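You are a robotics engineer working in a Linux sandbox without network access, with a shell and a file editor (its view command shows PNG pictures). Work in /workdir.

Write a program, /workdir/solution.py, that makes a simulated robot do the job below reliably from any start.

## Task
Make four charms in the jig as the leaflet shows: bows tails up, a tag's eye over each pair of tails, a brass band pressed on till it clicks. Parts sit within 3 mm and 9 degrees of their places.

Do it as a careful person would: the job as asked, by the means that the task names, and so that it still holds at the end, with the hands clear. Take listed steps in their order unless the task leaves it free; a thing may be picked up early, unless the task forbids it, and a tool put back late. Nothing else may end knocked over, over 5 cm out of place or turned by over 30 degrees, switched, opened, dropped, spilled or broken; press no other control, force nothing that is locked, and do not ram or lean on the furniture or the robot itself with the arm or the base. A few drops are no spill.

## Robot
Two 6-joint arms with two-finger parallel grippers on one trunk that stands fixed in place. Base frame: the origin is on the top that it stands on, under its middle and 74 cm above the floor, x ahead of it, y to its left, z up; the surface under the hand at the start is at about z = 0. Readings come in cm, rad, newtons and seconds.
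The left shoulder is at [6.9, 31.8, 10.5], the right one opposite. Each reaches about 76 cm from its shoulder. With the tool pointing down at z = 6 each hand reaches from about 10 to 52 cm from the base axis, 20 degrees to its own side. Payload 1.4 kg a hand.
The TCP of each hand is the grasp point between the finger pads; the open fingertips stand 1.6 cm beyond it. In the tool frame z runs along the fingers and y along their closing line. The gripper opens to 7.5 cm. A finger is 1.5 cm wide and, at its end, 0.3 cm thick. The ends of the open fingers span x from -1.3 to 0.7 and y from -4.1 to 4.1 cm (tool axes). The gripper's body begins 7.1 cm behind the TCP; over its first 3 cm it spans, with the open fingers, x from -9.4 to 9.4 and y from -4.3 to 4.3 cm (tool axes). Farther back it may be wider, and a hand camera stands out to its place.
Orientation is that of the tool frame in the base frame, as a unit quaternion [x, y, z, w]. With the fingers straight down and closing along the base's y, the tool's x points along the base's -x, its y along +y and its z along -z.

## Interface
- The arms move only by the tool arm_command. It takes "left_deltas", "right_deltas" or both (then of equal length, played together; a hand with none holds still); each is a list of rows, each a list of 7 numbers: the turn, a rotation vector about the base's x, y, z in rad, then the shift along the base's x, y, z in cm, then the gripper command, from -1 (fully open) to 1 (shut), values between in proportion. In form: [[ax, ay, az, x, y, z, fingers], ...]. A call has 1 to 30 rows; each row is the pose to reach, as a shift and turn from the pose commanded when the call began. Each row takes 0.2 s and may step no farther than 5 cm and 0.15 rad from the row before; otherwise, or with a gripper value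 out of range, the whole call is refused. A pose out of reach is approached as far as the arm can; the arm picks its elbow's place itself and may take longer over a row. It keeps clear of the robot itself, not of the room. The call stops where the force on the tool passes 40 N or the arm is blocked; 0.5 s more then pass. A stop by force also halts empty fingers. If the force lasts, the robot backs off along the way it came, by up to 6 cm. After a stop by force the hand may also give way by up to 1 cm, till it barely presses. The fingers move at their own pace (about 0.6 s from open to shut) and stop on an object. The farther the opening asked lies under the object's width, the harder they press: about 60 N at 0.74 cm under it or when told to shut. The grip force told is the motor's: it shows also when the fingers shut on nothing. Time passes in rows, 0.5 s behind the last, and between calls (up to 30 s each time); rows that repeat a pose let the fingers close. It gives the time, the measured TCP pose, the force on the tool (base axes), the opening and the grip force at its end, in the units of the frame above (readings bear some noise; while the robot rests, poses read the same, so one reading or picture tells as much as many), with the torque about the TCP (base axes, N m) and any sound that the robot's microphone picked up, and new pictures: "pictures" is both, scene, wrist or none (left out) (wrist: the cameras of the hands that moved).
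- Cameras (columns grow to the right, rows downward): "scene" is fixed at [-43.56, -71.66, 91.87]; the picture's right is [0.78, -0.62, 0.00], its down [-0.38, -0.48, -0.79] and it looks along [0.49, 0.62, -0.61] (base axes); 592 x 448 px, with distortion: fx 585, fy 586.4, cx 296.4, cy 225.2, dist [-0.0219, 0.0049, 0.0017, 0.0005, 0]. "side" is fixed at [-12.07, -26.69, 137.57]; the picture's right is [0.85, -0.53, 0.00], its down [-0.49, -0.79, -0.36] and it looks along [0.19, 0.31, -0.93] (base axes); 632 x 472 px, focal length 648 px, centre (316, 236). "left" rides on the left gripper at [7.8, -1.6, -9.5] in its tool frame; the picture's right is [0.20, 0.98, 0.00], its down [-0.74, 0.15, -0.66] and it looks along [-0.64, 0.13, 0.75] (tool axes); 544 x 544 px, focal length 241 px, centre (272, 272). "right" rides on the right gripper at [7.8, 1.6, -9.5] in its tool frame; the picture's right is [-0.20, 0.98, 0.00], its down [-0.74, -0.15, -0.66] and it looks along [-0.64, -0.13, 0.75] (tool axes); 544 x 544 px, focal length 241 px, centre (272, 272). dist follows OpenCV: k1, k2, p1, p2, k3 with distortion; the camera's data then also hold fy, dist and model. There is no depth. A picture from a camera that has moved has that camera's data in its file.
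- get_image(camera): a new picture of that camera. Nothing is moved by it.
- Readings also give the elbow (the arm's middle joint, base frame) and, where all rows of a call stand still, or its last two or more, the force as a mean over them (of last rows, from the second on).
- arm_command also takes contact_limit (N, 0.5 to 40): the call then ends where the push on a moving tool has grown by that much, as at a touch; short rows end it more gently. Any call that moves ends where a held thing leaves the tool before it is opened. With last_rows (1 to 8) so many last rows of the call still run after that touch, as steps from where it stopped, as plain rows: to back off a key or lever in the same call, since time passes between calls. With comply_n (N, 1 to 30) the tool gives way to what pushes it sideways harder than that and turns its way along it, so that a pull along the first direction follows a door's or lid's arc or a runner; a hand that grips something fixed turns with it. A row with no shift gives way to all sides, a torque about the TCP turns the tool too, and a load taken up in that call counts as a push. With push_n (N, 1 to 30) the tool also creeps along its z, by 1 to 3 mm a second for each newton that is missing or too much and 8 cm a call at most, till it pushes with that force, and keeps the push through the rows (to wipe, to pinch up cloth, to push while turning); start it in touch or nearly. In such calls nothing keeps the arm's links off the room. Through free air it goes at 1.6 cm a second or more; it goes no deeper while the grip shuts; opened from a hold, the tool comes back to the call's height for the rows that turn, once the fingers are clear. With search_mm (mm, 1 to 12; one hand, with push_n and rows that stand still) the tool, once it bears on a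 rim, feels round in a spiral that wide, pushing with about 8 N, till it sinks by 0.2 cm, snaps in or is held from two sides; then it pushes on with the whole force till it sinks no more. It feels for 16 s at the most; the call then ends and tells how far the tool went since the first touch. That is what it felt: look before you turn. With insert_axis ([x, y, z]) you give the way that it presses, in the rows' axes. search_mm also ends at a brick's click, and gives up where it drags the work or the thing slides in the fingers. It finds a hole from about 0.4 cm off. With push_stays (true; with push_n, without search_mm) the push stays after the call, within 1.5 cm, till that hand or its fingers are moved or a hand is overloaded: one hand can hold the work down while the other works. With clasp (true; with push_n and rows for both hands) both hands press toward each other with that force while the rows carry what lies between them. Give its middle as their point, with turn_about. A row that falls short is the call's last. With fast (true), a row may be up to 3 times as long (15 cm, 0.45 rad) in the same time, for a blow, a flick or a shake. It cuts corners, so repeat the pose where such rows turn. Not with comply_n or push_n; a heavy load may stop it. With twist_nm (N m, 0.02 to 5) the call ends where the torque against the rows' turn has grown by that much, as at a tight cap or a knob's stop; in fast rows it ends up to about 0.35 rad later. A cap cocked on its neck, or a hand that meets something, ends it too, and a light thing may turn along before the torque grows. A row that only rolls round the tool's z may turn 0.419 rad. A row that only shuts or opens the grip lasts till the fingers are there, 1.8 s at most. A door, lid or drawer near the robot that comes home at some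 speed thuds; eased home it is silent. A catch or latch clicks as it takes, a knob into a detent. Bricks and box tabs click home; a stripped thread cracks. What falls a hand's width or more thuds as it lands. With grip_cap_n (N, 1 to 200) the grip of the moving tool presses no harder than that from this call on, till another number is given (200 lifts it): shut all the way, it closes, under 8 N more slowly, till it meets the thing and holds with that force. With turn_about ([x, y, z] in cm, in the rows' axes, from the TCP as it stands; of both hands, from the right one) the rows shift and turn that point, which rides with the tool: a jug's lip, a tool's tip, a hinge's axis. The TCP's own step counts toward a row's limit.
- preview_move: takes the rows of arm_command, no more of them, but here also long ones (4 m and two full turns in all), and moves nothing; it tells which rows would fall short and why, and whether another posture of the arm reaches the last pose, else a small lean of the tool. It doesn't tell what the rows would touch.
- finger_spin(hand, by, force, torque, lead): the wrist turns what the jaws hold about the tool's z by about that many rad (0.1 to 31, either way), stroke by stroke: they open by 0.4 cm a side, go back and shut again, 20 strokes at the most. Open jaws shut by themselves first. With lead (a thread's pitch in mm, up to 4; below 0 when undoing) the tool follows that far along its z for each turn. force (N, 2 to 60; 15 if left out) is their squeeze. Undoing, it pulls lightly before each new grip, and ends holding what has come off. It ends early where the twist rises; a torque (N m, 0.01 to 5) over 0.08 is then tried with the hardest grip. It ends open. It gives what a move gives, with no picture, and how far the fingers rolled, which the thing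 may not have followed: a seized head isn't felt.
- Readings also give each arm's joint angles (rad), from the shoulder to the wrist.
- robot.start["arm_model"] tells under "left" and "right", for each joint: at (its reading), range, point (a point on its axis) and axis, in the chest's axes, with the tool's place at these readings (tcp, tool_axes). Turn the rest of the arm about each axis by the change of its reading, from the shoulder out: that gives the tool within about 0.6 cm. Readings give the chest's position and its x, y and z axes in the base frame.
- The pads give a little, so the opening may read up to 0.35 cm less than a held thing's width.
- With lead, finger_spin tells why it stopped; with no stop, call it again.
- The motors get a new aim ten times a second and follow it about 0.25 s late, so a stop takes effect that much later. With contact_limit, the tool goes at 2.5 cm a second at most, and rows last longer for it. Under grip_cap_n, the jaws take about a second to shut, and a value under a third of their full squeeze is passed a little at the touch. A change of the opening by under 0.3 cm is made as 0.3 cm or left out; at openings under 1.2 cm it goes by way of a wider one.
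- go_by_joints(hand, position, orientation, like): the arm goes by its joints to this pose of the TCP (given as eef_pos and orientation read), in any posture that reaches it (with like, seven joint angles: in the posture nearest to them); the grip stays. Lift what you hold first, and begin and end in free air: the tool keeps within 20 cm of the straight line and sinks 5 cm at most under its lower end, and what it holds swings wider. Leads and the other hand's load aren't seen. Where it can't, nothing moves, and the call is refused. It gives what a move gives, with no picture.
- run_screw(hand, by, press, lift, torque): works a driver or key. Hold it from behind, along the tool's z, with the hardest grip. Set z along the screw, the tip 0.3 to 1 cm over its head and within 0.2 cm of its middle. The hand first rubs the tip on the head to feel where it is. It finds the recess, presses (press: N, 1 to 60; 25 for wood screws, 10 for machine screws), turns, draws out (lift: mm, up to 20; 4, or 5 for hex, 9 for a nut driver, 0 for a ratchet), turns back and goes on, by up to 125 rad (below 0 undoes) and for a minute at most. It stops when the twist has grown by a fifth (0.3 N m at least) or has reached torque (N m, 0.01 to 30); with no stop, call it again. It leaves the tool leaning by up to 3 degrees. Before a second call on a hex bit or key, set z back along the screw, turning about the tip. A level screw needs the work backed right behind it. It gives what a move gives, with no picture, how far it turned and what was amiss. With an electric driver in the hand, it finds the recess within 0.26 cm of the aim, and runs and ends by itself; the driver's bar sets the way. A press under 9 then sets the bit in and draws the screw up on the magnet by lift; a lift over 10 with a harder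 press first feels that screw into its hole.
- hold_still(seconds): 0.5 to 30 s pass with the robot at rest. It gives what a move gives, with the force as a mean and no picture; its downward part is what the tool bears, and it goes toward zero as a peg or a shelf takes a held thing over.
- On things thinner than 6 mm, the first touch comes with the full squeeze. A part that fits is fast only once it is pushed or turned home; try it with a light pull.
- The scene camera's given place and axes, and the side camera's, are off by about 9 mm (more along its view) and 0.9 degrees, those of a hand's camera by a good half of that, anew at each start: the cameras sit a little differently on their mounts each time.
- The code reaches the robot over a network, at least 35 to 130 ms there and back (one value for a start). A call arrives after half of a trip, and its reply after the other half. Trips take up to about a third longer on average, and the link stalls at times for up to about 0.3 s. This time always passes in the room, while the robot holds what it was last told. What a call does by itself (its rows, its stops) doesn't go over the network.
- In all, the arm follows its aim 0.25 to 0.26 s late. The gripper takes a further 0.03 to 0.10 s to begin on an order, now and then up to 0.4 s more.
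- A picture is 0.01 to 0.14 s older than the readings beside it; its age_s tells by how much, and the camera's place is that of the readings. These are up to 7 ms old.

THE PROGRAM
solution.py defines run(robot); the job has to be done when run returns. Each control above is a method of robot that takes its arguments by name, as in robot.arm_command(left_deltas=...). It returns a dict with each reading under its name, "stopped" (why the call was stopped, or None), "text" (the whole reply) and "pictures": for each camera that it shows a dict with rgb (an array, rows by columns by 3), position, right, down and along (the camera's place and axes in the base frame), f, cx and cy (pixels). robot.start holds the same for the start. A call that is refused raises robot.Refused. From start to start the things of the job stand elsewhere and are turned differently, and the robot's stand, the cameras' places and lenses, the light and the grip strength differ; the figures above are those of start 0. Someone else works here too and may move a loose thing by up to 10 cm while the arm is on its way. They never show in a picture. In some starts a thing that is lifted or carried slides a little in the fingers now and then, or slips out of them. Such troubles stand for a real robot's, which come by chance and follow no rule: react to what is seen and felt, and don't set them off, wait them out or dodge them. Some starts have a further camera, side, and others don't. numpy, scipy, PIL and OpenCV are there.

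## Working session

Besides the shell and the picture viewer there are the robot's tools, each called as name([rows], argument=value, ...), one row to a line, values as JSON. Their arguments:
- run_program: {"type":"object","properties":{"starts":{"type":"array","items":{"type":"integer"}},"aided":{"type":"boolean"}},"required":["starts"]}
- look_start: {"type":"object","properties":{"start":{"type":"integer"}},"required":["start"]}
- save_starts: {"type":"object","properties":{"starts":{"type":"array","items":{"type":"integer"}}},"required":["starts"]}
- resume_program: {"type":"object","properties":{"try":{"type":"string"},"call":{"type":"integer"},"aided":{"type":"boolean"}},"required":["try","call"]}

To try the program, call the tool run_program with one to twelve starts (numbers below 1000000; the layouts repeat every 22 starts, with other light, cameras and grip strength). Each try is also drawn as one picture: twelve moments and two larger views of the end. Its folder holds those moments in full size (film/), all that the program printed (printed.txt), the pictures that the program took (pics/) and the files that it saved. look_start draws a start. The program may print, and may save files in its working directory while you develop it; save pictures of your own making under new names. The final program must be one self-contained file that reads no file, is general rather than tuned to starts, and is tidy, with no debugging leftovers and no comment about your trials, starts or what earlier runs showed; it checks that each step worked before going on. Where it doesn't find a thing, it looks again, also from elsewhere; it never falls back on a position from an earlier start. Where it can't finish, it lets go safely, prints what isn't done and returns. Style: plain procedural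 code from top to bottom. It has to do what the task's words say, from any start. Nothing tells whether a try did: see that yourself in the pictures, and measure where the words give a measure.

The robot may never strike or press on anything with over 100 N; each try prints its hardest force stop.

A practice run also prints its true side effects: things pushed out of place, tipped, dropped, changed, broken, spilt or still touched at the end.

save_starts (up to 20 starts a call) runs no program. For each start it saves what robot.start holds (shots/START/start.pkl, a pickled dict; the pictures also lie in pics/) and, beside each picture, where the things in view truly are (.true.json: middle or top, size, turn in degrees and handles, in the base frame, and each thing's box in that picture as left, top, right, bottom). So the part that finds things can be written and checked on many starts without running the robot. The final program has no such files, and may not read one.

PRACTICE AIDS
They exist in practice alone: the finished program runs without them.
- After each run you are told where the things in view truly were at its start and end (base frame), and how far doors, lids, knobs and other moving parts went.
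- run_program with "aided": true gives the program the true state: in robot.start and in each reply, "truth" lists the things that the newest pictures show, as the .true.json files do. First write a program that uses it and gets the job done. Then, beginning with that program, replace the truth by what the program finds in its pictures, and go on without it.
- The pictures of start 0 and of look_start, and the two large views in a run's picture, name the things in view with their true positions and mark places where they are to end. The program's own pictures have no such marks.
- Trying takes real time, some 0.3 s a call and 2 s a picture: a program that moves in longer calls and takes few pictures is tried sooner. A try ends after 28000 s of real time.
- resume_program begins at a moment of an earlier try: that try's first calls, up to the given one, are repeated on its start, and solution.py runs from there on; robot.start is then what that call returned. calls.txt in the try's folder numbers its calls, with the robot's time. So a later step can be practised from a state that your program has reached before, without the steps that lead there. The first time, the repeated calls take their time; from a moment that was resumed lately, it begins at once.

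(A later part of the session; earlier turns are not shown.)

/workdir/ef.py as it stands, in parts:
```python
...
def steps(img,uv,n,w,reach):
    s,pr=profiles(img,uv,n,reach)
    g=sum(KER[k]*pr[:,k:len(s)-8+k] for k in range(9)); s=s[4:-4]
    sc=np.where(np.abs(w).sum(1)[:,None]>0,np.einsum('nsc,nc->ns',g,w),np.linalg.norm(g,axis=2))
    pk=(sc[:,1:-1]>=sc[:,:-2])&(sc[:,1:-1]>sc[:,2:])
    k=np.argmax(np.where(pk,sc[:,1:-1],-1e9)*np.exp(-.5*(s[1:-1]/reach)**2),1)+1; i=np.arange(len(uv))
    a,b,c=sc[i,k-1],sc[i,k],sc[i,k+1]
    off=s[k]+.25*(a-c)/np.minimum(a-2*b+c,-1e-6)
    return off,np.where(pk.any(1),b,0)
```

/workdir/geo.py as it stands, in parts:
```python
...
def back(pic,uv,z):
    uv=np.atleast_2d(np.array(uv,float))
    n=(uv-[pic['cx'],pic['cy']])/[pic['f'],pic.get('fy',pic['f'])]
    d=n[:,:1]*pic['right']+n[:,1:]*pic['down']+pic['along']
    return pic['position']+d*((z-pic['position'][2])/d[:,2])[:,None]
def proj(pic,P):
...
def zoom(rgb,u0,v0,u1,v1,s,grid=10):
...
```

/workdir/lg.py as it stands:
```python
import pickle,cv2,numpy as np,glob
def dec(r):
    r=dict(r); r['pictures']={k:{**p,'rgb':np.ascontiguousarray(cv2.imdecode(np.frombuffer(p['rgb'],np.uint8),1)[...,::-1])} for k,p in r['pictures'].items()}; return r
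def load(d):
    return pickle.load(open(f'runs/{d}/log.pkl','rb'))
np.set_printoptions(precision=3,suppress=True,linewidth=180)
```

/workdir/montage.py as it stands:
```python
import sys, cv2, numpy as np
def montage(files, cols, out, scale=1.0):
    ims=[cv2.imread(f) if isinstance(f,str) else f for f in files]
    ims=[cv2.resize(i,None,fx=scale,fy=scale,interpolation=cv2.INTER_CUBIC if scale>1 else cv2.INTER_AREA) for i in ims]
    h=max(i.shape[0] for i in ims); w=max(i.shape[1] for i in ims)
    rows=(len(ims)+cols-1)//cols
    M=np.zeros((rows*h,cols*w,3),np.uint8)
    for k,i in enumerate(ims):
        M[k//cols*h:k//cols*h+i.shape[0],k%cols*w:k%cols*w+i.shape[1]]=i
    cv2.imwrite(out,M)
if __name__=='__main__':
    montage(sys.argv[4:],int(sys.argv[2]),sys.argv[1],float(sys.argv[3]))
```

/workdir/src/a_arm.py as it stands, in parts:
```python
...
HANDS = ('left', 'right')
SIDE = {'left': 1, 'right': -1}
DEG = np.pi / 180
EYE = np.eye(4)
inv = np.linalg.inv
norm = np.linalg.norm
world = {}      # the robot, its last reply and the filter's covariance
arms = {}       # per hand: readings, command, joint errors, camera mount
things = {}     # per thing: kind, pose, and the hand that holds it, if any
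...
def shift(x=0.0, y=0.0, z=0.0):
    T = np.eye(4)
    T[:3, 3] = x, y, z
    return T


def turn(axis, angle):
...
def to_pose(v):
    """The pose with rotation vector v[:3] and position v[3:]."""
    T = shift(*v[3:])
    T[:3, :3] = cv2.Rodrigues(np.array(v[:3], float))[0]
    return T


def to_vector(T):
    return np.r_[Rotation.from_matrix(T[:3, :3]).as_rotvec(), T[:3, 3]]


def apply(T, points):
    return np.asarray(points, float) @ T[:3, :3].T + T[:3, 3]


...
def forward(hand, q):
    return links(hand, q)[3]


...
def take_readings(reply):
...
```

View /workdir/v/a.png

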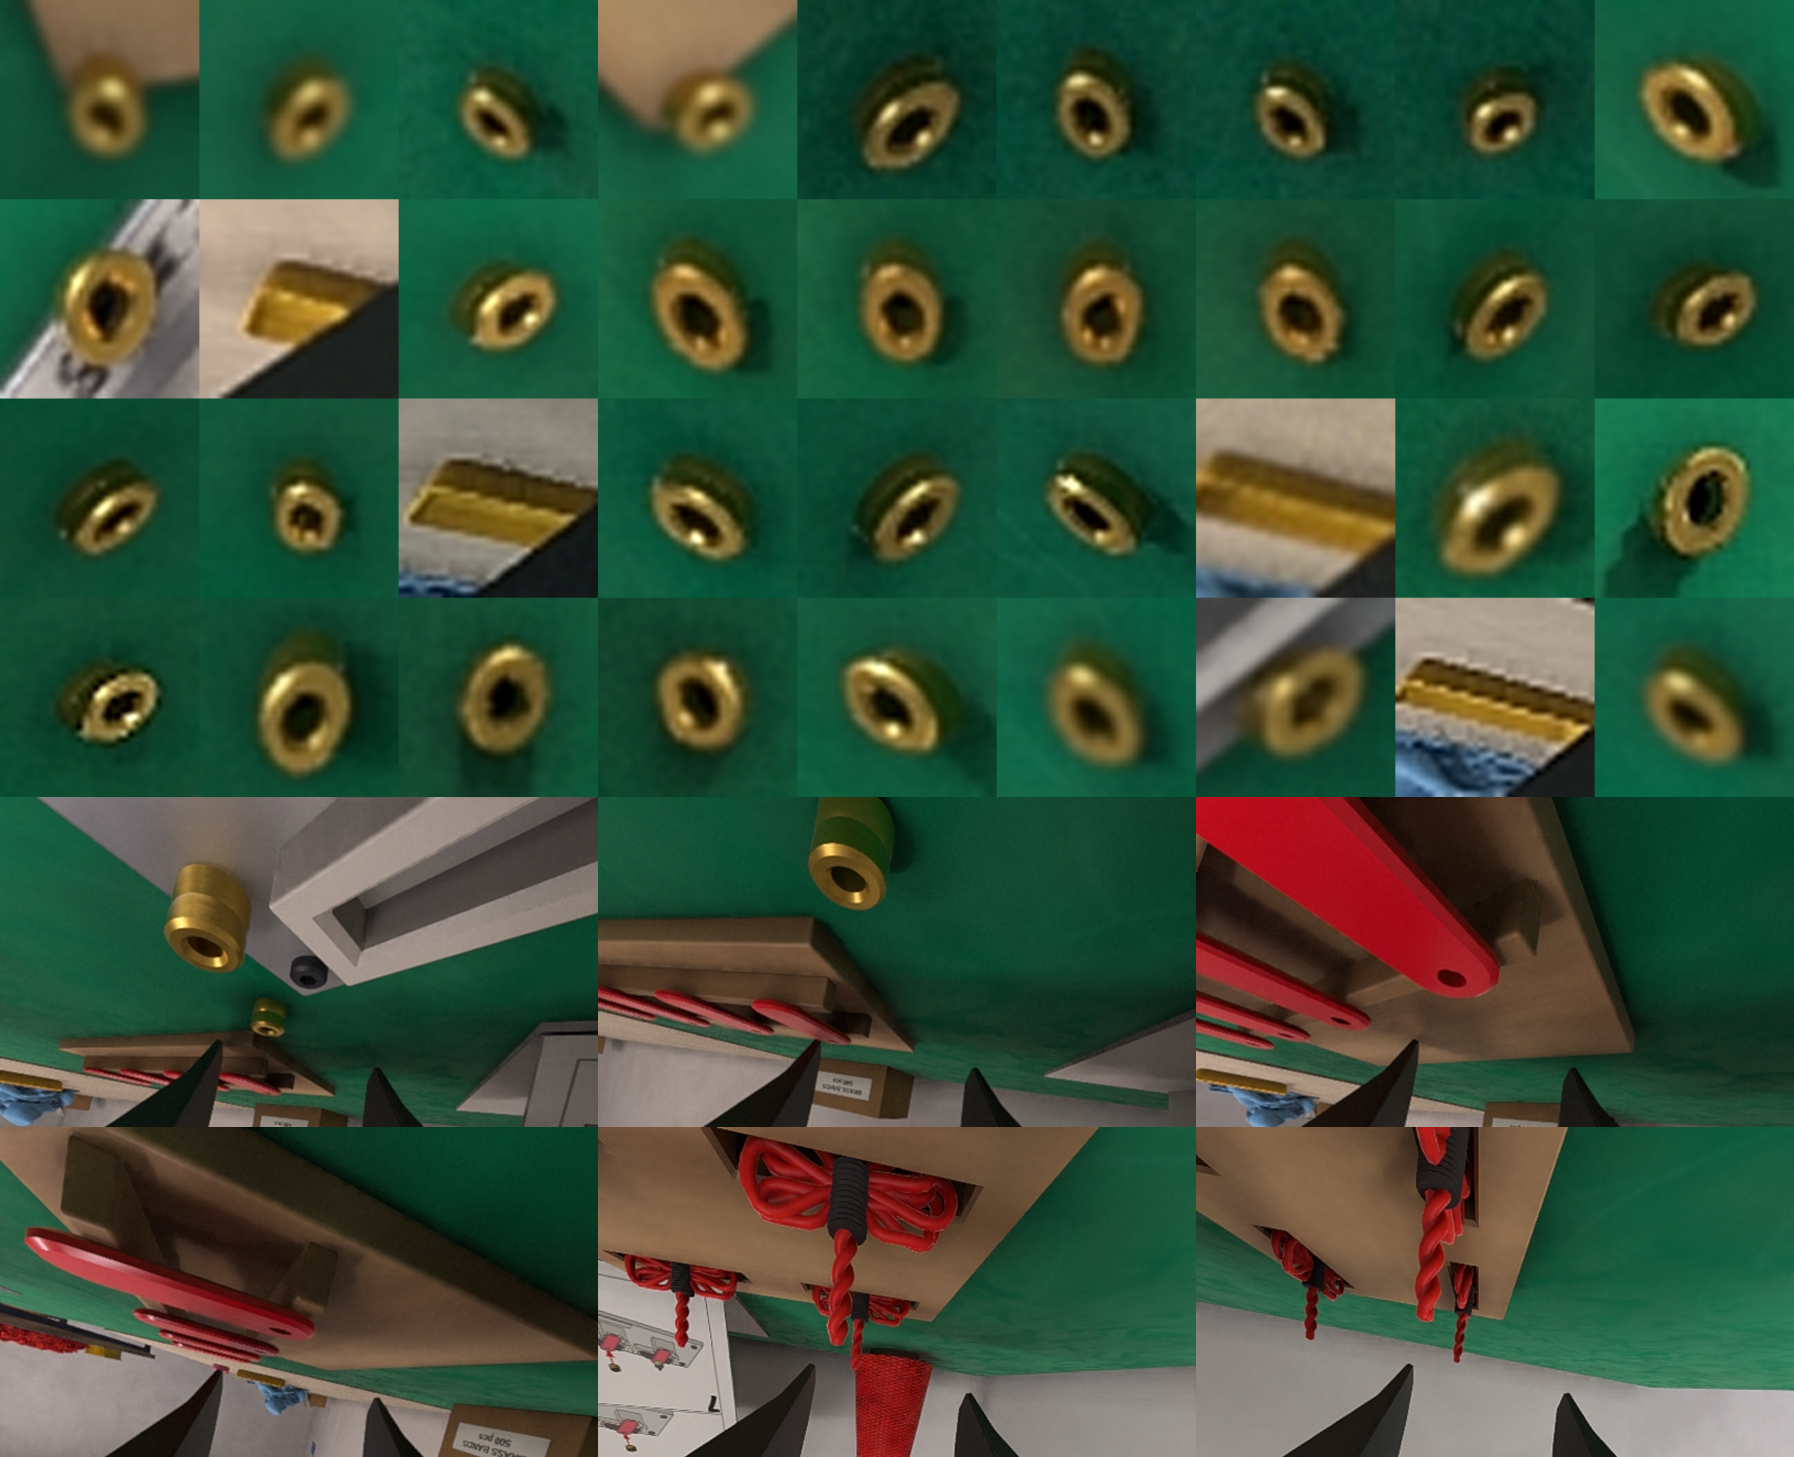

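```bash
cd /workdir && cat > src/b_shapes.py <<'E'


# ---------------------------------------------------------------- shapes
# A shape is a set of boxes, which hide things and must be kept clear of, and a
# table of points on its edges. A row of that table holds: the point, the edge's
# direction, its outward side, the change of colour to that side (0: any), when
# it is an outline (1: its wall faces the camera, -1: faces away, 0: always) and,
# for a point on the axis of a round rod, the rod's radius and the angle round its end.

ANY, DARKER, LIGHTER = (0, 0, 0), (-0.58, -0.58, -0.58), (0.58, 0.58, 0.58)
GREENER, REDDER = (-0.7, 0.7, 0), (0.7, -0.7, 0)
STATIONS = (9.9, 3.3, -3.3, -9.9)
POCKET_X, SADDLE_X, PLATE, SEAT, TAIL_TOP = 2.05, -1.9, 0.8, 2.6, 4.8
EYE_X = 2.05
SLOTS = [(x, y) for x in (-3.2, 3.2) for y in (3.6, -3.6)]
BERTHS = [(-3.0, y) for y in (6.6, 2.2, -2.2, -6.6)]


def box(x0, x1, y0, y1, z0, z1):
    return [[x0, y0, z0], [x1, y1, z1]]


def edge(a, b, out, colour, when=0, spacing=0.45):
    a, b = np.array(a, float), np.array(b, float)
    count = max(1, round(norm(b - a) / spacing) - 1)
    return [[*(a + (b - a) * (k + 1) / (count + 1)), *(b - a), *out, *colour, when, 0, 0]
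            for k in range(count)]


def rim(x0, x1, y0, y1, z, colour, when=0):
    corners = [(x0, y0, z), (x0, y1, z), (x1, y1, z), (x1, y0, z)]
    sides = [(-1, 0, 0), (0, 1, 0), (1, 0, 0), (0, -1, 0)]
    return [row for k in range(4) for row in edge(corners[k], corners[(k + 1) % 4], sides[k], colour, when)]


def arc(x, y, z, radius, colour, when=0, angles=range(0, 360, 30)):
    return [[x + radius * c, y + radius * s, z, -s, c, 0, c, s, 0, *colour, when, 0, 0]
            for c, s in ((np.cos(a * DEG), np.sin(a * DEG)) for a in angles)]


def rod(heights, radius, colour, angles=(0, 180)):
    return [[0, 0, z, 0, 0, 1, 0, 0, 0, *colour, 0, radius, a * DEG] for z in heights for a in angles]


def slab(x, y, height):
    return rim(-x, x, -y, y, height, GREENER, -1) + rim(-x, x, -y, y, 0, GREENER, 1)


def jig_shape():
    boxes, edges = [box(-4.25, 4.25, -15, 15, 0, PLATE)], slab(4.25, 15, PLATE)
    edges += rim(-4.055, -2.945, -5.52, 5.52, PLATE, ANY)
    for x in (-3.25, 3.25):
        for y in (-14, 14):
            boxes.append(box(x - 0.4, x + 0.4, y - 0.4, y + 0.4, PLATE, 1.02))
            edges += arc(x, y, 1.02, 0.41, LIGHTER, -1)
    for y in STATIONS:
        x0, x1 = SADDLE_X - 0.55, SADDLE_X + 0.55
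        boxes += [box(POCKET_X - 1, POCKET_X + 1, y - 2.9, y + 2.9, PLATE, 1.7),
                  box(x0, x1, y - 1.4, y + 1.4, PLATE, SEAT),
                  box(x0, x1, y - 1.4, y - 1, SEAT, 3.3), box(x0, x1, y + 1, y + 1.4, SEAT, 3.3)]
        edges += rim(POCKET_X - 1, POCKET_X + 1, y - 2.9, y + 2.9, 1.7, DARKER)
        edges += rim(x0, x1, y - 1, y + 1, SEAT, DARKER)[:3] + rim(x0, x1, y - 1, y + 1, SEAT, DARKER)[4:7]
        for side in (-1, 1):
            edges += edge((x0, y + side * 1.4, 3.3), (x1, y + side * 1.4, 3.3), (0, side, 0), DARKER, 0, 0.3)
    return boxes, edges


def holder_shape():
    edges = slab(5.2, 7.2, 1.6)
    for x, y in SLOTS:
        edges += rim(x - 0.6, x + 0.6, y - 2.5, y + 2.5, 1.6, LIGHTER, 1)
    return [box(-5.2, 5.2, -7.2, 7.2, 0, 1.6)], edges


def rest_shape():
    boxes = [box(-6.6, 6.6, -8.8, 8.8, 0, 0.8)] + [box(x - 0.3, x + 0.3, -8.3, 8.3, 0.8, 1.8) for x in (-4.8, -1.3)]
    return boxes, slab(6.6, 8.8, 0.8)


def leaflet_shape():
    edges = edge((0, -21, 0), (0, 21, 0), (-1, 0, 0), GREENER, 0, 1.0)
    for side in (-1, 1):
        edges += edge((0, side * 21, 0), (6.7, side * 21, 8), (0, side, 0), GREENER, 0, 0.6)
    return [box(z * 0.83, 19.5, -21, 21, z, z + 2) for z in range(0, 26, 2)], edges


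def bow_shape():
    edges = rod(np.arange(2.3, 3.8, 0.2), 0.2, GREENER) + rod([3.8], 0.2, GREENER, (60, 90, 120))
    edges += rod(np.arange(0.9, 1.7, 0.2), 0.36, REDDER)
    return [box(-0.4, 0.4, -2.3, 2.3, 0, 1.8), box(-0.22, 0.22, -0.22, 0.22, 1.8, 4.0)], edges


def tag_shape():
    edges = arc(EYE_X, 0, 0.3, 0.27, REDDER, 0, range(0, 360, 45))
    for z, when in ((0, 1), (0.3, -1)):
        for side in (-1, 1):
            edges += edge((-1.8, side * 0.9, z), (1.8, side * 0.9, z), (0, side, 0), GREENER, when, 0.3)
            edges += arc(side * 1.7, 0, z, 0.9, GREENER, when, np.arange(-75, 76, 15) + 90 - side * 90)
    return [box(-2.4, 2.4, -0.8, 0.8, 0, 0.3)], edges


def band_shape():
    edges = arc(0, 0, 0.9, 0.6, (0, -0.5, 0.5), 0, range(0, 360, 15)) + arc(0, 0, 0.9, 0.27, LIGHTER)
    return [box(-0.5, 0.5, -0.5, 0.5, 0, 0.9)], edges


SHAPES = {kind: tuple(np.array(rows, float) for rows in make())
          for kind, make in (('jig', jig_shape), ('holder', holder_shape), ('rest', rest_shape),
                             ('leaflet', leaflet_shape), ('bow', bow_shape), ('tag', tag_shape),
                             ('band', band_shape))}

# Corners of the two fingers of the right hand, y counted outward from the pad; the left hand is its mirror image.
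FINGERS = np.array([
    [[0.54, 0.027, 1.547], [0.615, 0.276, 1.556], [0.66, 0.76, -1.265], [0.702, 2.366, -5.161],
     [-0.675, -0.025, 1.327], [-3.902, 0.129, -2.667]],
    [[0.522, 0.026, 1.545], [0.601, 0.286, 1.553], [0.609, 0.768, -1.171], [0.597, 2.441, -5.167],
     [-0.608, -0.028, 1.404], [-4.061, 0.138, -2.484]]])
TIP = 1.55


def finger_edges(hand, gap):
    rows = []
    for corners, side, inner_gap in zip(FINGERS, (-SIDE[hand], SIDE[hand]), (4.8, 0.8)):
        c = (corners + [0, gap / 2, 0]) * [1, side, 1]
        rows += edge(c[0], c[1], (0, 0, 1), ANY, 0, 0.08)
        rows += edge(c[1], c[2], (0, side, 0), ANY, 0, 0.22) + edge(c[2], c[3], (0, side, 0), ANY, 0, 0.3)
        if gap > inner_gap:
            rows += edge(c[0], c[4], (0, -side, 0), ANY, 0, 0.25) + edge(c[4], c[5], (0, -side, 0), ANY, 0, 0.35)
    return np.array(rows)
E
cat > src/c_see.py <<'E'


# ---------------------------------------------------------------- pictures

def view_of(hand, picture):
    """A picture with the arm's readings and its maps of colour."""
    rgb = picture['rgb'].astype(np.float32)
    soft = cv2.GaussianBlur(rgb, (0, 0), 0.8)
    total = soft.sum(2) + 15
    return dict(hand=hand, rgb=rgb, q=arms[hand]['q'], gap=arms[hand]['gap'], f=picture['f'],
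                centre=np.array([picture['cx'], picture['cy']]) - 0.5, light=total / 3,
                red=(soft[..., 0] - soft[..., 1]) / total, yellow=(soft[..., 1] - soft[..., 2]) / total)


def colour_mask(view, colour):
    red, yellow = view['red'], view['yellow']
    if colour == 'green':
        return (red < -0.2) & (yellow > 0.04)
    if colour == 'grey':
        return (abs(red) < 0.1) & (abs(yellow) < 0.05) & (view['light'] > 45)
    if colour == 'wood':
        return (red > 0.02) & (red + 2 * yellow > 0.17)
    if colour == 'brass':
        return (red > -0.05) & (yellow > 0.18)
    return red > 0.3


def pixels(view, points):
    return points[..., :2] / np.maximum(points[..., 2:], 0.5) * view['f'] + view['centre']


def tool_pose(hand, q=None):
    """Where the tool truly is, as far as the filter knows."""
    arm = arms[hand]
    return forward(hand, (arm['q'] if q is None else q) + arm['bias'] + arm['play'])


def pose_of(name):
    thing = things[name]
    return tool_pose(thing['hand']) @ thing['pose'] if thing['hand'] else thing['pose']


def camera_pose(view):
    return tool_pose(view['hand'], view['q']) @ arms[view['hand']]['mount']


def corners_of(boxes):
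    return np.array([[b[i, 0], b[j, 1], b[k, 2]] for b in boxes for i in (0, 1) for j in (0, 1) for k in (0, 1)])


def gripper_mask(view):
    """True where the hand's own fingers and body fill the picture."""
    if 'mask' not in view:
        finger = np.array([[0.7, -0.05, 1.62], [0.7, 0.36, 1.62], [-0.75, -0.05, 1.55], [0.7, 2.6, -5.2],
                           [0.7, -0.05, -6.5], [-4.1, -0.05, -2.4], [-7, 0, -7], [-7, 3, -7], [0.7, 2.6, -6.5]])
        hulls = [(finger + [0, view['gap'] / 2, 0]) * [1, side, 1] for side in (-1, 1)]
        hulls.append(corners_of(np.array([box(-9, 1, -6, 6, -14, -6)])))
        mask = np.zeros(view['light'].shape, np.uint8)
        for hull in hulls:
            uv = pixels(view, apply(inv(arms[view['hand']]['mount']), hull))
            cv2.fillConvexPoly(mask, cv2.convexHull(np.rint(uv).astype(np.int32)), 1)
        view['mask'] = cv2.dilate(mask, np.ones((3, 3))) > 0
    return view['mask']


def in_sight(view, uv):
    at = np.rint(uv).astype(int)
    inside = ((at >= 4) & (at < np.array(view['light'].shape[::-1]) - 4)).all(-1)
    at = at * inside[..., None]
    return inside & ~gripper_mask(view)[at[..., 1], at[..., 0]]


def behind(points, eye, boxes):
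    """True for the points that one of the boxes hides from the eye."""
    ray = (eye - points)[:, None] + 1e-9
    a = (boxes[:, 0] + 0.03 - points[:, None]) / ray
    b = (boxes[:, 1] - 0.03 - points[:, None]) / ray
    enter, leave = np.minimum(a, b).max(2), np.maximum(a, b).min(2)
    return ((enter < leave) & (enter > 0) & (enter < 1)).any(1)


def outline(view, edges, X):
    """Of edges at pose X before the camera: the points on view, their outward normals in the picture, their colours."""
    point, along, out, colour = (edges[:, k:k + 3].copy() for k in (0, 3, 6, 9))
    when, radius, angle = edges[:, 12:].T
    ray = inv(X)[:3, 3] - point
    ray /= norm(ray, axis=1)[:, None]
    r = radius > 0
    across = np.cross(along[r], ray[r])
    across /= norm(across, axis=1)[:, None] + 1e-9
    out[r] = np.cos(angle[r, None]) * across + np.sin(angle[r, None]) * np.cross(ray[r], across)
    along[r] = np.cross(ray[r], out[r])
    point += radius[:, None] * out
    uv = pixels(view, apply(X, point))
    normal = (pixels(view, apply(X, point + 1e-3 * along)) - uv)[:, ::-1] * [1, -1]
    normal *= np.sign(((pixels(view, apply(X, point + 1e-3 * out)) - uv) * normal).sum(1))[:, None]
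    normal /= norm(normal, axis=1)[:, None] + 1e-12
    shown = (when * (ray * out).sum(1) >= 0) & (apply(X, point)[:, 2] > 2)
    return point[shown], normal[shown], colour[shown]


def nearest_steps(view, uv, normal, colour, reach):
    """Along each normal, the offset and the strength of the best step in colour."""
    s = np.arange(-reach - 2.5, reach + 2.6, 0.5)
    profile = 0
    for k in (-1, 0, 1):
        at = (uv[:, None] + normal[:, None] * s[:, None] + k * (normal[:, ::-1] * [1, -1])[:, None]).astype(np.float32)
        profile = profile + cv2.remap(view['rgb'], at[..., 0], at[..., 1], cv2.INTER_LINEAR, None, cv2.BORDER_REPLICATE) / 3
    taps = (-0.06, -0.25, -0.5, -0.48, 0, 0.48, 0.5, 0.25, 0.06)
    slope = sum(tap * profile[:, k:len(s) - 8 + k] for k, tap in enumerate(taps))
    s = s[4:-4]
    step = np.where(colour.any(1)[:, None], np.einsum('nsc,nc->ns', slope, colour), norm(slope, axis=2))
    peak = (step[:, 1:-1] >= step[:, :-2]) & (step[:, 1:-1] > step[:, 2:])
    k = np.argmax(peak * step[:, 1:-1] * np.exp(-0.5 * (s[1:-1] / reach) ** 2), 1) + 1
    n = np.arange(len(uv))
    a, b, c = step[n, k - 1], step[n, k], step[n, k + 1]
    return s[k] + np.clip(0.25 * (a - c) / np.minimum(a - 2 * b + c, -1e-6), -0.5, 0.5), b * peak[n, k - 1]


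def fit_edges(sights, X0, prior, start, reaches):
    """Moves a shape from pose X0 (before the camera) until its edges meet those in the pictures.

    sights lists (view, edges, test for points that can be seen). Gives the move, its
    covariance, the number of points on view and the share of them that met an edge.
    """
    move, stiffness = np.array(start, float), inv(prior)
    for reach in reaches:
        X = X0 @ to_pose(move)
        found, count = [], 0
        for view, edges, visible in sights:
            point, normal, colour = outline(view, edges, X)
            keep = visible(point, X)
            if keep.sum() < 6:
                return move, prior, 0, 0.0
            point, normal, colour = point[keep], normal[keep], colour[keep]
            uv = pixels(view, apply(X, point))
            offset, strength = nearest_steps(view, uv, normal, colour, reach)
            found.append(np.c_[point, normal, uv + normal * offset[:, None]][strength > 6])
            count += len(point)
        point, normal, target = np.split(np.vstack(found), [3, 5], axis=1)
        noise = max(0.25, reach / 10) ** 2 * (1 + len(point) / 20)
        for width in np.array([1, 0.5, 0.25, 0.2, 0.2]) * max(reach, 2.5):
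            X = X0 @ to_pose(move)
            seen = apply(X, point)
            miss = ((target - pixels(view, seen)) * normal).sum(1)
            pull = np.c_[normal, -(normal * seen[:, :2]).sum(1) / seen[:, 2]] * view['f'] / seen[:, 2:]
            J = np.c_[np.cross(point, pull @ X[:3, :3]), pull @ X0[:3, :3]]
            weighted = J.T / (1 + (miss / width) ** 2) / noise
            covariance = inv(weighted @ J + stiffness)
            move = move + covariance @ (weighted @ miss - stiffness @ move)
    return move, covariance, count, (abs(miss) < 1).sum() / count


def calibrate_mount(hand, views):
    """Finds the camera's true place on the hand from the outlines of the fingers."""
    X0 = inv(arms[hand]['mount'])
    axis = np.arange(-1.5, 1.51, 0.1)
    shifts = np.stack(np.meshgrid(axis, axis, axis), -1).reshape(-1, 3)
    image = np.mean([cv2.GaussianBlur(np.sqrt(view['rgb']), (0, 0), 1.5) for view in views], 0)
    du, dv = cv2.Sobel(image, -1, 1, 0), cv2.Sobel(image, -1, 0, 1)
    score = 0
    for point, normal, _ in zip(*outline(views[0], finger_edges(hand, views[0]['gap']), X0)):
        u, v = np.clip(np.rint(pixels(views[0], apply(X0, point + shifts))), 0, len(image) - 1).astype(int).T
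        score = score + np.minimum(norm(du[v, u] * normal[0] + dv[v, u] * normal[1], axis=1), 3)
    sights = [(view, finger_edges(hand, view['gap']), lambda point, X: np.ones(len(point), bool)) for view in views]
    prior = np.diag([0.02] * 3 + [1.0] * 3) ** 2
    move, _, _, share = fit_edges(sights, X0, prior, np.r_[0, 0, 0, shifts[score.argmax()]], (6, 3, 2))
    arms[hand]['mount'] = inv(X0 @ to_pose(move))
    return share


# ---------------------------------------------------------------- the filter
# Its state has six numbers for each thing (a small move of it) and two sets of six for
# each arm: the joints' lasting bias, and their play, which fades as the arm moves on.

BIAS = np.array([0.01, 0.03, 0.03, 0.04, 0.04, 0.04])
PLAY = np.array([0.003, 0.004, 0.005, 0.006, 0.004, 0.004])
ON_TABLE = (0.001, 0.001, 0.2, 4.0, 4.0, 0.01)
FIT_ERROR = (0.002, 0.002, 0.002, 0.01, 0.01, 0.01)


def slot(key):
    if key not in world['slots']:
        world['slots'].append(key)
        world['cov'] = np.pad(world['cov'], (0, 6))
    k = 6 * world['slots'].index(key)
    return slice(k, k + 6)


def set_spread(key, spread):
    s = slot(key)
    world['cov'][s, :] = world['cov'][:, s] = 0
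    world['cov'][s, s] = np.diag(np.square(spread))


def set_thing(name, pose, spread, hand=None):
    things[name] = dict(things.get(name, {}), kind=name.split()[0], pose=pose, hand=hand)
    set_spread(name, spread)


def fade_play(hand, q):
    arm, s = arms[hand], slot((hand, 'play'))
    keep = 0.97 * np.exp(-norm(q - arm['q_seen']) / 0.4) if (q != arm['q_seen']).any() else 1.0
    world['cov'][s, :] *= keep
    world['cov'][:, s] *= keep
    world['cov'][s, s] += np.diag(PLAY ** 2 * (1 - keep ** 2))
    arm.update(play=arm['play'] * keep, q_seen=q)


def align(view, name, start=None, reaches=(8, 4, 2), least=0.55, gate=60):
    """Matches a thing in a picture, beginning at pose start if given; if it fits, the filter learns from it."""
    hand, thing = view['hand'], things[name]
    fade_play(hand, view['q'])
    camera = camera_pose(view)
    pose = pose_of(name)
    H = np.zeros((6, len(world['cov'])))
    H[:, slot(name)] = np.eye(6)
    if not thing['hand']:
        tool = tool_pose(hand, view['q'])
        J = [to_vector(inv(pose) @ tool @ inv(tool_pose(hand, view['q'] + 1e-5 * e)) @ pose) / 1e-5 for e in np.eye(6)]
        H[:, slot((hand, 'bias'))] = H[:, slot((hand, 'play'))] = np.transpose(J)
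    prior = H @ world['cov'] @ H.T + np.diag(np.square(FIT_ERROR))
    blockers = [(inv(pose_of(other)) @ pose, SHAPES[things[other]['kind']][0]) for other in things
                if other == name or norm(pose_of(other)[:3, 3] - pose[:3, 3]) < 20]

    def visible(point, X):
        keep = in_sight(view, pixels(view, apply(X, point)))
        for T, boxes in blockers:
            keep &= ~behind(apply(T, point), apply(T, inv(X)[:3, 3]), boxes)
        return keep

    first = np.zeros(6) if start is None else to_vector(inv(pose) @ start)
    move, covariance, count, share = fit_edges([(view, SHAPES[thing['kind']][1], visible)],
                                               inv(camera) @ pose, prior, first, reaches)
    surprise = move @ inv(prior) @ move
    trace('align', name, count, round(share, 2), round(surprise, 1), move, np.sqrt(np.diag(covariance)))
    if count < 0.15 * len(SHAPES[thing['kind']][1]) or share < least or surprise > gate:
        return False
    gain = world['cov'] @ H.T @ inv(prior)
    change = gain @ move
    world['cov'] -= gain @ (prior - covariance) @ gain.T
    for key in world['slots']:
        if key in things:
            things[key]['pose'] = things[key]['pose'] @ to_pose(change[slot(key)])
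        elif key[0] in HANDS:
            arms[key[0]][key[1]] = arms[key[0]][key[1]] + change[slot(key)]
    return True


# ---------------------------------------------------------------- the table from above

CELL = 0.5
GRID = np.stack(np.meshgrid(np.arange(-10, 80, CELL), np.arange(-95, 95, CELL), indexing='ij'), -1)


def top_map(views, colour, height):
    """Per cell of the table: 1 where the views show that colour, -1 where another, 0 where unseen."""
    votes, weights = 0, 0
    points = np.dstack([GRID, np.full(GRID.shape[:2], height)])
    for view in views:
        camera = camera_pose(view)
        seen = apply(inv(camera), points)
        uv = pixels(view, seen).astype(np.float32)
        steepness = (camera[2, 3] - height) / norm(seen, axis=2)
        weight = in_sight(view, uv) * (seen[..., 2] > 2) * (steepness > 0.3) * steepness ** 2
        mask = colour_mask(view, colour).astype(np.float32)
        votes = votes + weight * (2 * cv2.remap(mask, uv[..., 0], uv[..., 1], cv2.INTER_LINEAR) - 1)
        weights = weights + weight
    return (votes / (weights + 0.01)).astype(np.float32)


def plan_view(x, y):
    return [(-x - 1.5, x + 1.5, -y - 1.5, y + 1.5, -1), (-x, x, -y, y, 1)]


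# Per fixture: its colour, the height at which that is looked for, and the patches that do (1) and don't (-1) have it.
LOOKS = {'jig': ('grey', 1.0, plan_view(4.25, 15)),
         'holder': ('wood', 1.2, plan_view(5.4, 7.4)),
         'rest': ('wood', 0.7, plan_view(6.6, 8.8)),
         'leaflet': ('grey', 0.0, [(-2.5, 5, -26, 26, -1), (0, 12, -21, 21, 1)])}


def best_match(views, name):
    """The score (up to 1) and the pose of the place on the table that looks most like a fixture."""
    colour, height, patches = LOOKS[name]
    image = top_map(views, colour, height)
    axis = np.arange(-28, 28.1, CELL)
    offsets = np.stack(np.meshgrid(axis, axis, [0], indexing='ij'), -1)[:, :, 0]
    best = (-1, EYE)
    for yaw in np.arange(-90, 90, 4) * DEG:
        x, y, _ = apply(turn('z', -yaw), offsets).transpose(2, 0, 1)
        kernel = np.zeros(x.shape, np.float32)
        for x0, x1, y0, y1, sign in patches:
            kernel[(x >= x0) & (x <= x1) & (y >= y0) & (y <= y1)] = sign
        kernel /= 2 * np.where(kernel > 0, (kernel > 0).sum(), (kernel < 0).sum())
        score = cv2.filter2D(image, -1, kernel, borderType=cv2.BORDER_CONSTANT)
        cell = np.unravel_index(score.argmax(), score.shape)
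        if score[cell] > best[0]:
            best = (score[cell], shift(*GRID[cell]) @ turn('z', yaw))
    return best


def begin(robot):
    world.clear(), arms.clear(), things.clear()
    world.update(robot=robot, slots=[], cov=np.zeros((0, 0)))
    arms.update({hand: dict(grip=-1.0, bias=np.zeros(6), play=np.zeros(6)) for hand in HANDS})
    take_readings(robot.start)
    for hand, arm in arms.items():
        picture = robot.start['pictures'][hand]
        camera = shift(*picture['position'])
        camera[:3, :3] = Rotation.from_matrix(np.transpose([picture[k] for k in ('right', 'down', 'along')])).as_matrix()
        arm.update(aim=arm['read'], mount=inv(arm['read']) @ camera, q_seen=arm['q'])
        set_spread((hand, 'bias'), BIAS)
        set_spread((hand, 'play'), PLAY)
E
cat > lib.py <<'E'
from lg import *
from geo import zoom
from montage import montage
import glob as _g, types
VERB=[True]
def trace(*a):
    if VERB[0]: print(*a)
for _f in sorted(_g.glob('/workdir/src/*.py')): exec(compile(open(_f).read(),_f,'exec'))
def views_from(L,ks,hands=HANDS):
    out=[]
    for k in ks:
        r=dec(L[k][2])
        if 'time' in r: take_readings(r)
        for h in hands:
            if h in r['pictures']: v=view_of(h,r['pictures'][h]); v['k']=k; out.append(v)
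    return out
def start_from(L): begin(types.SimpleNamespace(start=dec(L[0][2])))
def overlay(view,names,win=(0,0,544,400),s=2,mask=False):
    im=zoom(np.clip(255*(view['rgb']/255)**.8,0,255).astype(np.uint8),*win,s,0)
    for n in names:
        X=inv(camera_pose(view))@pose_of(n); P,N,C=outline(view,SHAPES[things[n]['kind']][1],X)
        if not len(P): continue
        keep=in_sight(view,pixels(view,apply(X,P)))&~behind(P,inv(X)[:3,3],SHAPES[things[n]['kind']][0])
        for u in pixels(view,apply(X,P[keep])): cv2.circle(im,tuple(((u+.5-win[:2])*s*4).astype(int)),5,(255,255,0) if things[n]['kind'] in('bow','tag','band') else (255,0,255),-1,cv2.LINE_AA,2)
    if mask:
        cs,_=cv2.findContours(gripper_mask(view).astype(np.uint8),cv2.RETR_LIST,cv2.CHAIN_APPROX_NONE)
        for c in cs: cv2.polylines(im,[((c+.5-win[:2])*s).astype(np.int32)],True,(0,255,255))
    return im
def xyy(T): return np.r_[T[:3,3],np.degrees(np.arctan2(T[1,0],T[0,0]))]
E
cat > t1.py <<'E'
from lib import *
import sys,time
VERB[0]=len(sys.argv)>2
for s in eval(sys.argv[1]):
    t0=time.time(); L=load(f'007_start{s}'); start_from(L)
    V=views_from(L,range(2,6),['left'])+views_from(L,range(6,10),['right'])
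    sh=[calibrate_mount(h,[v for v in V if v['hand']==h]) for h in HANDS]
    C=sorted([(*best_match([v],'jig'),i) for i,v in enumerate(V)],key=lambda t:-t[0])
    print(s,np.round(sh,2),[(round(float(c[0]),2),c[2]) for c in C])
    ok=[]
    for sc,T,i in C:
        if sc<.35: continue
        if not ok: set_thing('jig',T,ON_TABLE)
        else: T=best_match([V[i]],'jig')[1]
        if align(V[i],'jig',T,(16,8,4,2)): ok.append(i)
    print('  jig',xyy(things['jig']['pose']),ok,[np.round(arms[h]['bias']*1000) for h in HANDS])
    V=views_from(L,range(2,10))
    tr={t['name']:t for k in range(11) for t in L[k][2].get('truth',[])}
    for n,tn in (('rest','tag rest'),('holder','bow holder'),('leaflet','leaflet')):
        sc,T=best_match(V,n); set_thing(n,T,(0.001,0.001,.06,1,1,.01)); ok=[v['k'] for v in V if align(v,n,None,(10,5,2))]
        print('  ',n,round(sc,2),xyy(T),xyy(things[n]['pose']),ok,tr[tn]['centre'],tr[tn]['yaw']+90)
    print('  ',[np.round(arms[h]['bias']*1000) for h in HANDS],round(time.time()-t0,1))
montage([overlay(v,things,s=1.1,mask=True) for v in V[:12]],3,'v/a.png',1)
E
python3 t1.py "[0]" v
```

```text
0 [0.99 0.99] [(0.86, 0), (0.84, 3), (0.75, 6), (0.54, 7), (0.52, 1), (0.48, 5), (0.45, 2), (0.39, 4)]
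align jig 408 0.92 0.4 [-0.022  0.01  -0.044 -0.019  0.131  0.077] [0.003 0.005 0.002 0.022 0.014 0.03 ]
align jig 396 1.0 6.6 [ 0.012  0.003  0.001 -1.333  1.117 -0.326] [0.002 0.005 0.001 0.011 0.016 0.029]
align jig 364 0.89 2.3 [ 0.037 -0.015 -0.015  0.203  1.328  1.226] [0.004 0.007 0.002 0.037 0.084 0.069]
align jig 226 0.96 2.9 [-0.011 -0.008 -0.002  0.392 -0.285 -0.228] [0.004 0.006 0.003 0.045 0.08  0.067]
align jig 252 0.65 29.7 [-0.029 -0.007 -0.002  0.408 -1.612 -0.057] [0.004 0.003 0.002 0.034 0.028 0.056]
align jig 62 0.05 478.8 [ 0.075 -0.188 -0.038 10.021  2.572  5.06 ] [0.006 0.008 0.007 0.178 0.314 0.273]
align jig 0 0.0 242.7 [ 0.075  0.084  0.01  -3.728  3.49  -1.587] [0.006 0.01  0.006 0.377 0.241 0.186]
align jig 52 1.0 1.2 [-0.003  0.011 -0.003 -0.146  0.002 -0.108] [0.005 0.005 0.004 0.061 0.092 0.11 ]
  jig [24.508 14.774  0.    -0.673] [0, 3, 6, 7, 1] [array([ -5.,  -5.,   6.,  22., -13., -70.]), array([-11.,   9.,  -3.,  28.,  -8., -24.])]
align rest 68 0.96 2.9 [-0.009  0.003  0.014 -0.388  0.246  0.175] [0.003 0.004 0.004 0.036 0.041 0.052]
align rest 0 0.0 0.0 [0. 0. 0. 0. 0. 0.] [0.01  0.01  0.01  0.541 0.55  0.466]
align rest 128 0.98 6.8 [-0.004 -0.002  0.013  0.527  0.034  0.17 ] [0.002 0.003 0.002 0.03  0.032 0.045]
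align rest 0 0.0 0.0 [0. 0. 0. 0. 0. 0.] [0.01  0.01  0.009 0.552 0.602 0.43 ]
align rest 0 0.0 0.0 [0. 0. 0. 0. 0. 0.] [0.006 0.01  0.007 0.42  0.286 0.244]
align rest 0 0.0 0.0 [0. 0. 0. 0. 0. 0.] [0.007 0.012 0.009 0.523 0.498 0.322]
align rest 0 0.0 0.0 [0. 0. 0. 0. 0. 0.] [0.006 0.01  0.007 0.407 0.263 0.24 ]
align rest 0 0.0 0.0 [0. 0. 0. 0. 0. 0.] [0.008 0.012 0.009 0.499 0.426 0.349]
align rest 0 0.0 0.0 [0. 0. 0. 0. 0. 0.] [0.009 0.007 0.007 0.399 0.415 0.34 ]
align rest 71 0.89 4.6 [-0.004  0.003  0.002  0.014 -0.568  0.196] [0.007 0.006 0.001 0.008 0.018 0.074]
align rest 0 0.0 0.0 [0. 0. 0. 0. 0. 0.] [0.009 0.007 0.007 0.424 0.412 0.322]
align rest 0 0.0 0.0 [0. 0. 0. 0. 0. 0.] [0.008 0.009 0.006 0.261 0.274 0.154]
align rest 0 0.0 0.0 [0. 0. 0. 0. 0. 0.] [0.01  0.006 0.007 0.454 0.479 0.504]
align rest 49 0.96 6.6 [ 0.001  0.007 -0.    -0.387 -0.173  0.308] [0.005 0.004 0.003 0.02  0.02  0.043]
align rest 0 0.0 0.0 [0. 0. 0. 0. 0. 0.] [0.01  0.006 0.007 0.411 0.446 0.536]
align rest 121 0.93 3.1 [-0.006 -0.001 -0.     0.102 -0.261  0.126] [0.003 0.005 0.001 0.009 0.008 0.024]
   rest 0.89 [ 16. -12.   0. -34.] [ 16.159 -11.864   0.002 -32.958] [2, 3, 6, 8, 9] [16.7, -11.7, 0.9] -32.0
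align holder 19 0.63 0.1 [-0.001  0.     0.008 -0.084 -0.341 -0.02 ] [0.01  0.005 0.004 0.12  0.028 0.209]
align holder 0 0.0 0.0 [0. 0. 0. 0. 0. 0.] [0.01  0.007 0.06  1.125 1.126 0.829]
align holder 0 0.0 0.0 [0. 0. 0. 0. 0. 0.] [0.01  0.006 0.06  1.035 1.083 0.194]
align holder 0 0.0 0.0 [0. 0. 0. 0. 0. 0.] [0.01  0.007 0.06  1.136 1.132 0.801]
align holder 0 0.0 0.0 [0. 0. 0. 0. 0. 0.] [0.009 0.008 0.06  1.051 1.059 0.141]
align holder 0 0.0 0.0 [0. 0. 0. 0. 0. 0.] [0.01  0.007 0.06  1.119 1.108 0.531]
align holder 116 0.98 5.6 [ 0.012  0.005  0.01   0.327 -0.069  0.308] [0.005 0.004 0.003 0.024 0.015 0.045]
align holder 0 0.0 0.0 [0. 0. 0. 0. 0. 0.] [0.01  0.007 0.009 0.495 0.511 0.553]
align holder 150 1.0 10.2 [ 0.01   0.012  0.002 -0.493  0.436  0.227] [0.004 0.004 0.002 0.008 0.011 0.028]
align holder 0 0.0 0.0 [0. 0. 0. 0. 0. 0.] [0.007 0.01  0.008 0.483 0.373 0.426]
align holder 20 1.0 3.6 [ 0.006 -0.004  0.003  0.072  0.308  0.09 ] [0.004 0.005 0.002 0.032 0.049 0.093]
align holder 0 0.0 0.0 [0. 0. 0. 0. 0. 0.] [0.007 0.01  0.008 0.498 0.397 0.422]
align holder 0 0.0 0.0 [0. 0. 0. 0. 0. 0.] [0.007 0.009 0.007 0.362 0.302 0.133]
align holder 112 0.99 2.8 [ 0.008 -0.004  0.001 -0.008  0.051  0.511] [0.003 0.004 0.005 0.107 0.116 0.071]
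align holder 93 0.99 11.1 [ 0.003  0.016 -0.007 -0.773  0.062  0.03 ] [0.004 0.004 0.002 0.015 0.012 0.041]
align holder 0 0.0 0.0 [0. 0. 0. 0. 0. 0.] [0.006 0.008 0.007 0.345 0.28  0.482]
   holder 0.87 [19.5 40.5  0.  38. ] [19.843 40.344  0.003 38.862] [5, 6, 8, 9] [20.2, 40.6, 0.8] 40.0
align leaflet 20 1.0 0.1 [-0.    -0.    -0.004  0.23  -0.013  0.021] [0.009 0.006 0.012 0.28  1.068 0.215]
align leaflet 0 0.0 0.0 [0. 0. 0. 0. 0. 0.] [0.01  0.006 0.014 0.616 1.082 0.575]
align leaflet 24 1.0 2.0 [-0.005 -0.001  0.013  0.092 -0.074  0.072] [0.008 0.005 0.01  0.249 1.073 0.205]
align leaflet 0 0.0 0.0 [0. 0. 0. 0. 0. 0.] [0.01  0.006 0.013 0.607 1.09  0.544]
align leaflet 41 1.0 0.1 [-0.    -0.002 -0.004  0.024 -0.026  0.045] [0.005 0.006 0.005 0.173 1.031 0.202]
align leaflet 0 0.0 0.0 [0. 0. 0. 0. 0. 0.] [0.008 0.009 0.009 0.561 1.052 0.333]
align leaflet 20 1.0 1.4 [ 0.004  0.004 -0.005 -0.283  0.092 -0.166] [0.005 0.006 0.005 0.18  1.026 0.183]
align leaflet 0 0.0 0.0 [0. 0. 0. 0. 0. 0.] [0.008 0.009 0.009 0.539 1.043 0.354]
align leaflet 17 1.0 2.7 [ 0.002  0.005 -0.008 -0.568 -0.011 -0.183] [0.005 0.006 0.005 0.153 1.029 0.167]
align leaflet 13 1.0 0.9 [-0.004  0.003  0.005 -0.235 -0.018 -0.248] [0.005 0.006 0.006 0.249 1.027 0.211]
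align leaflet 19 1.0 0.3 [ 0.001 -0.003 -0.002  0.104  0.043  0.063] [0.005 0.005 0.004 0.13  0.022 0.16 ]
align leaflet 41 0.63 10.5 [-0.006 -0.004 -0.008  0.727 -1.064 -0.166] [0.004 0.005 0.004 0.178 0.125 0.171]
align leaflet 0 0.0 0.0 [0. 0. 0. 0. 0. 0.] [0.009 0.006 0.006 0.358 0.389 0.229]
align leaflet 57 0.74 1.7 [-0.003  0.003 -0.006  0.016 -0.445 -0.206] [0.004 0.004 0.005 0.209 0.072 0.163]
align leaflet 0 0.0 0.0 [0. 0. 0. 0. 0. 0.] [0.009 0.006 0.006 0.337 0.381 0.251]
align leaflet 10 1.0 0.2 [-0.002  0.003 -0.    -0.097 -0.061 -0.16 ] [0.005 0.004 0.006 0.233 0.267 0.172]
   leaflet 0.85 [43.5 18.   0.   6. ] [43.419 17.468 -0.     6.014] [2, 3, 4, 5, 6, 6, 7, 7, 8] [53.8, 19.2, 13.3] 7.0
   [array([-12.,  -9.,  16.,  10., -10., -79.]), array([-10.,   2.,  16.,  10., -10., -27.])] 5.0
```

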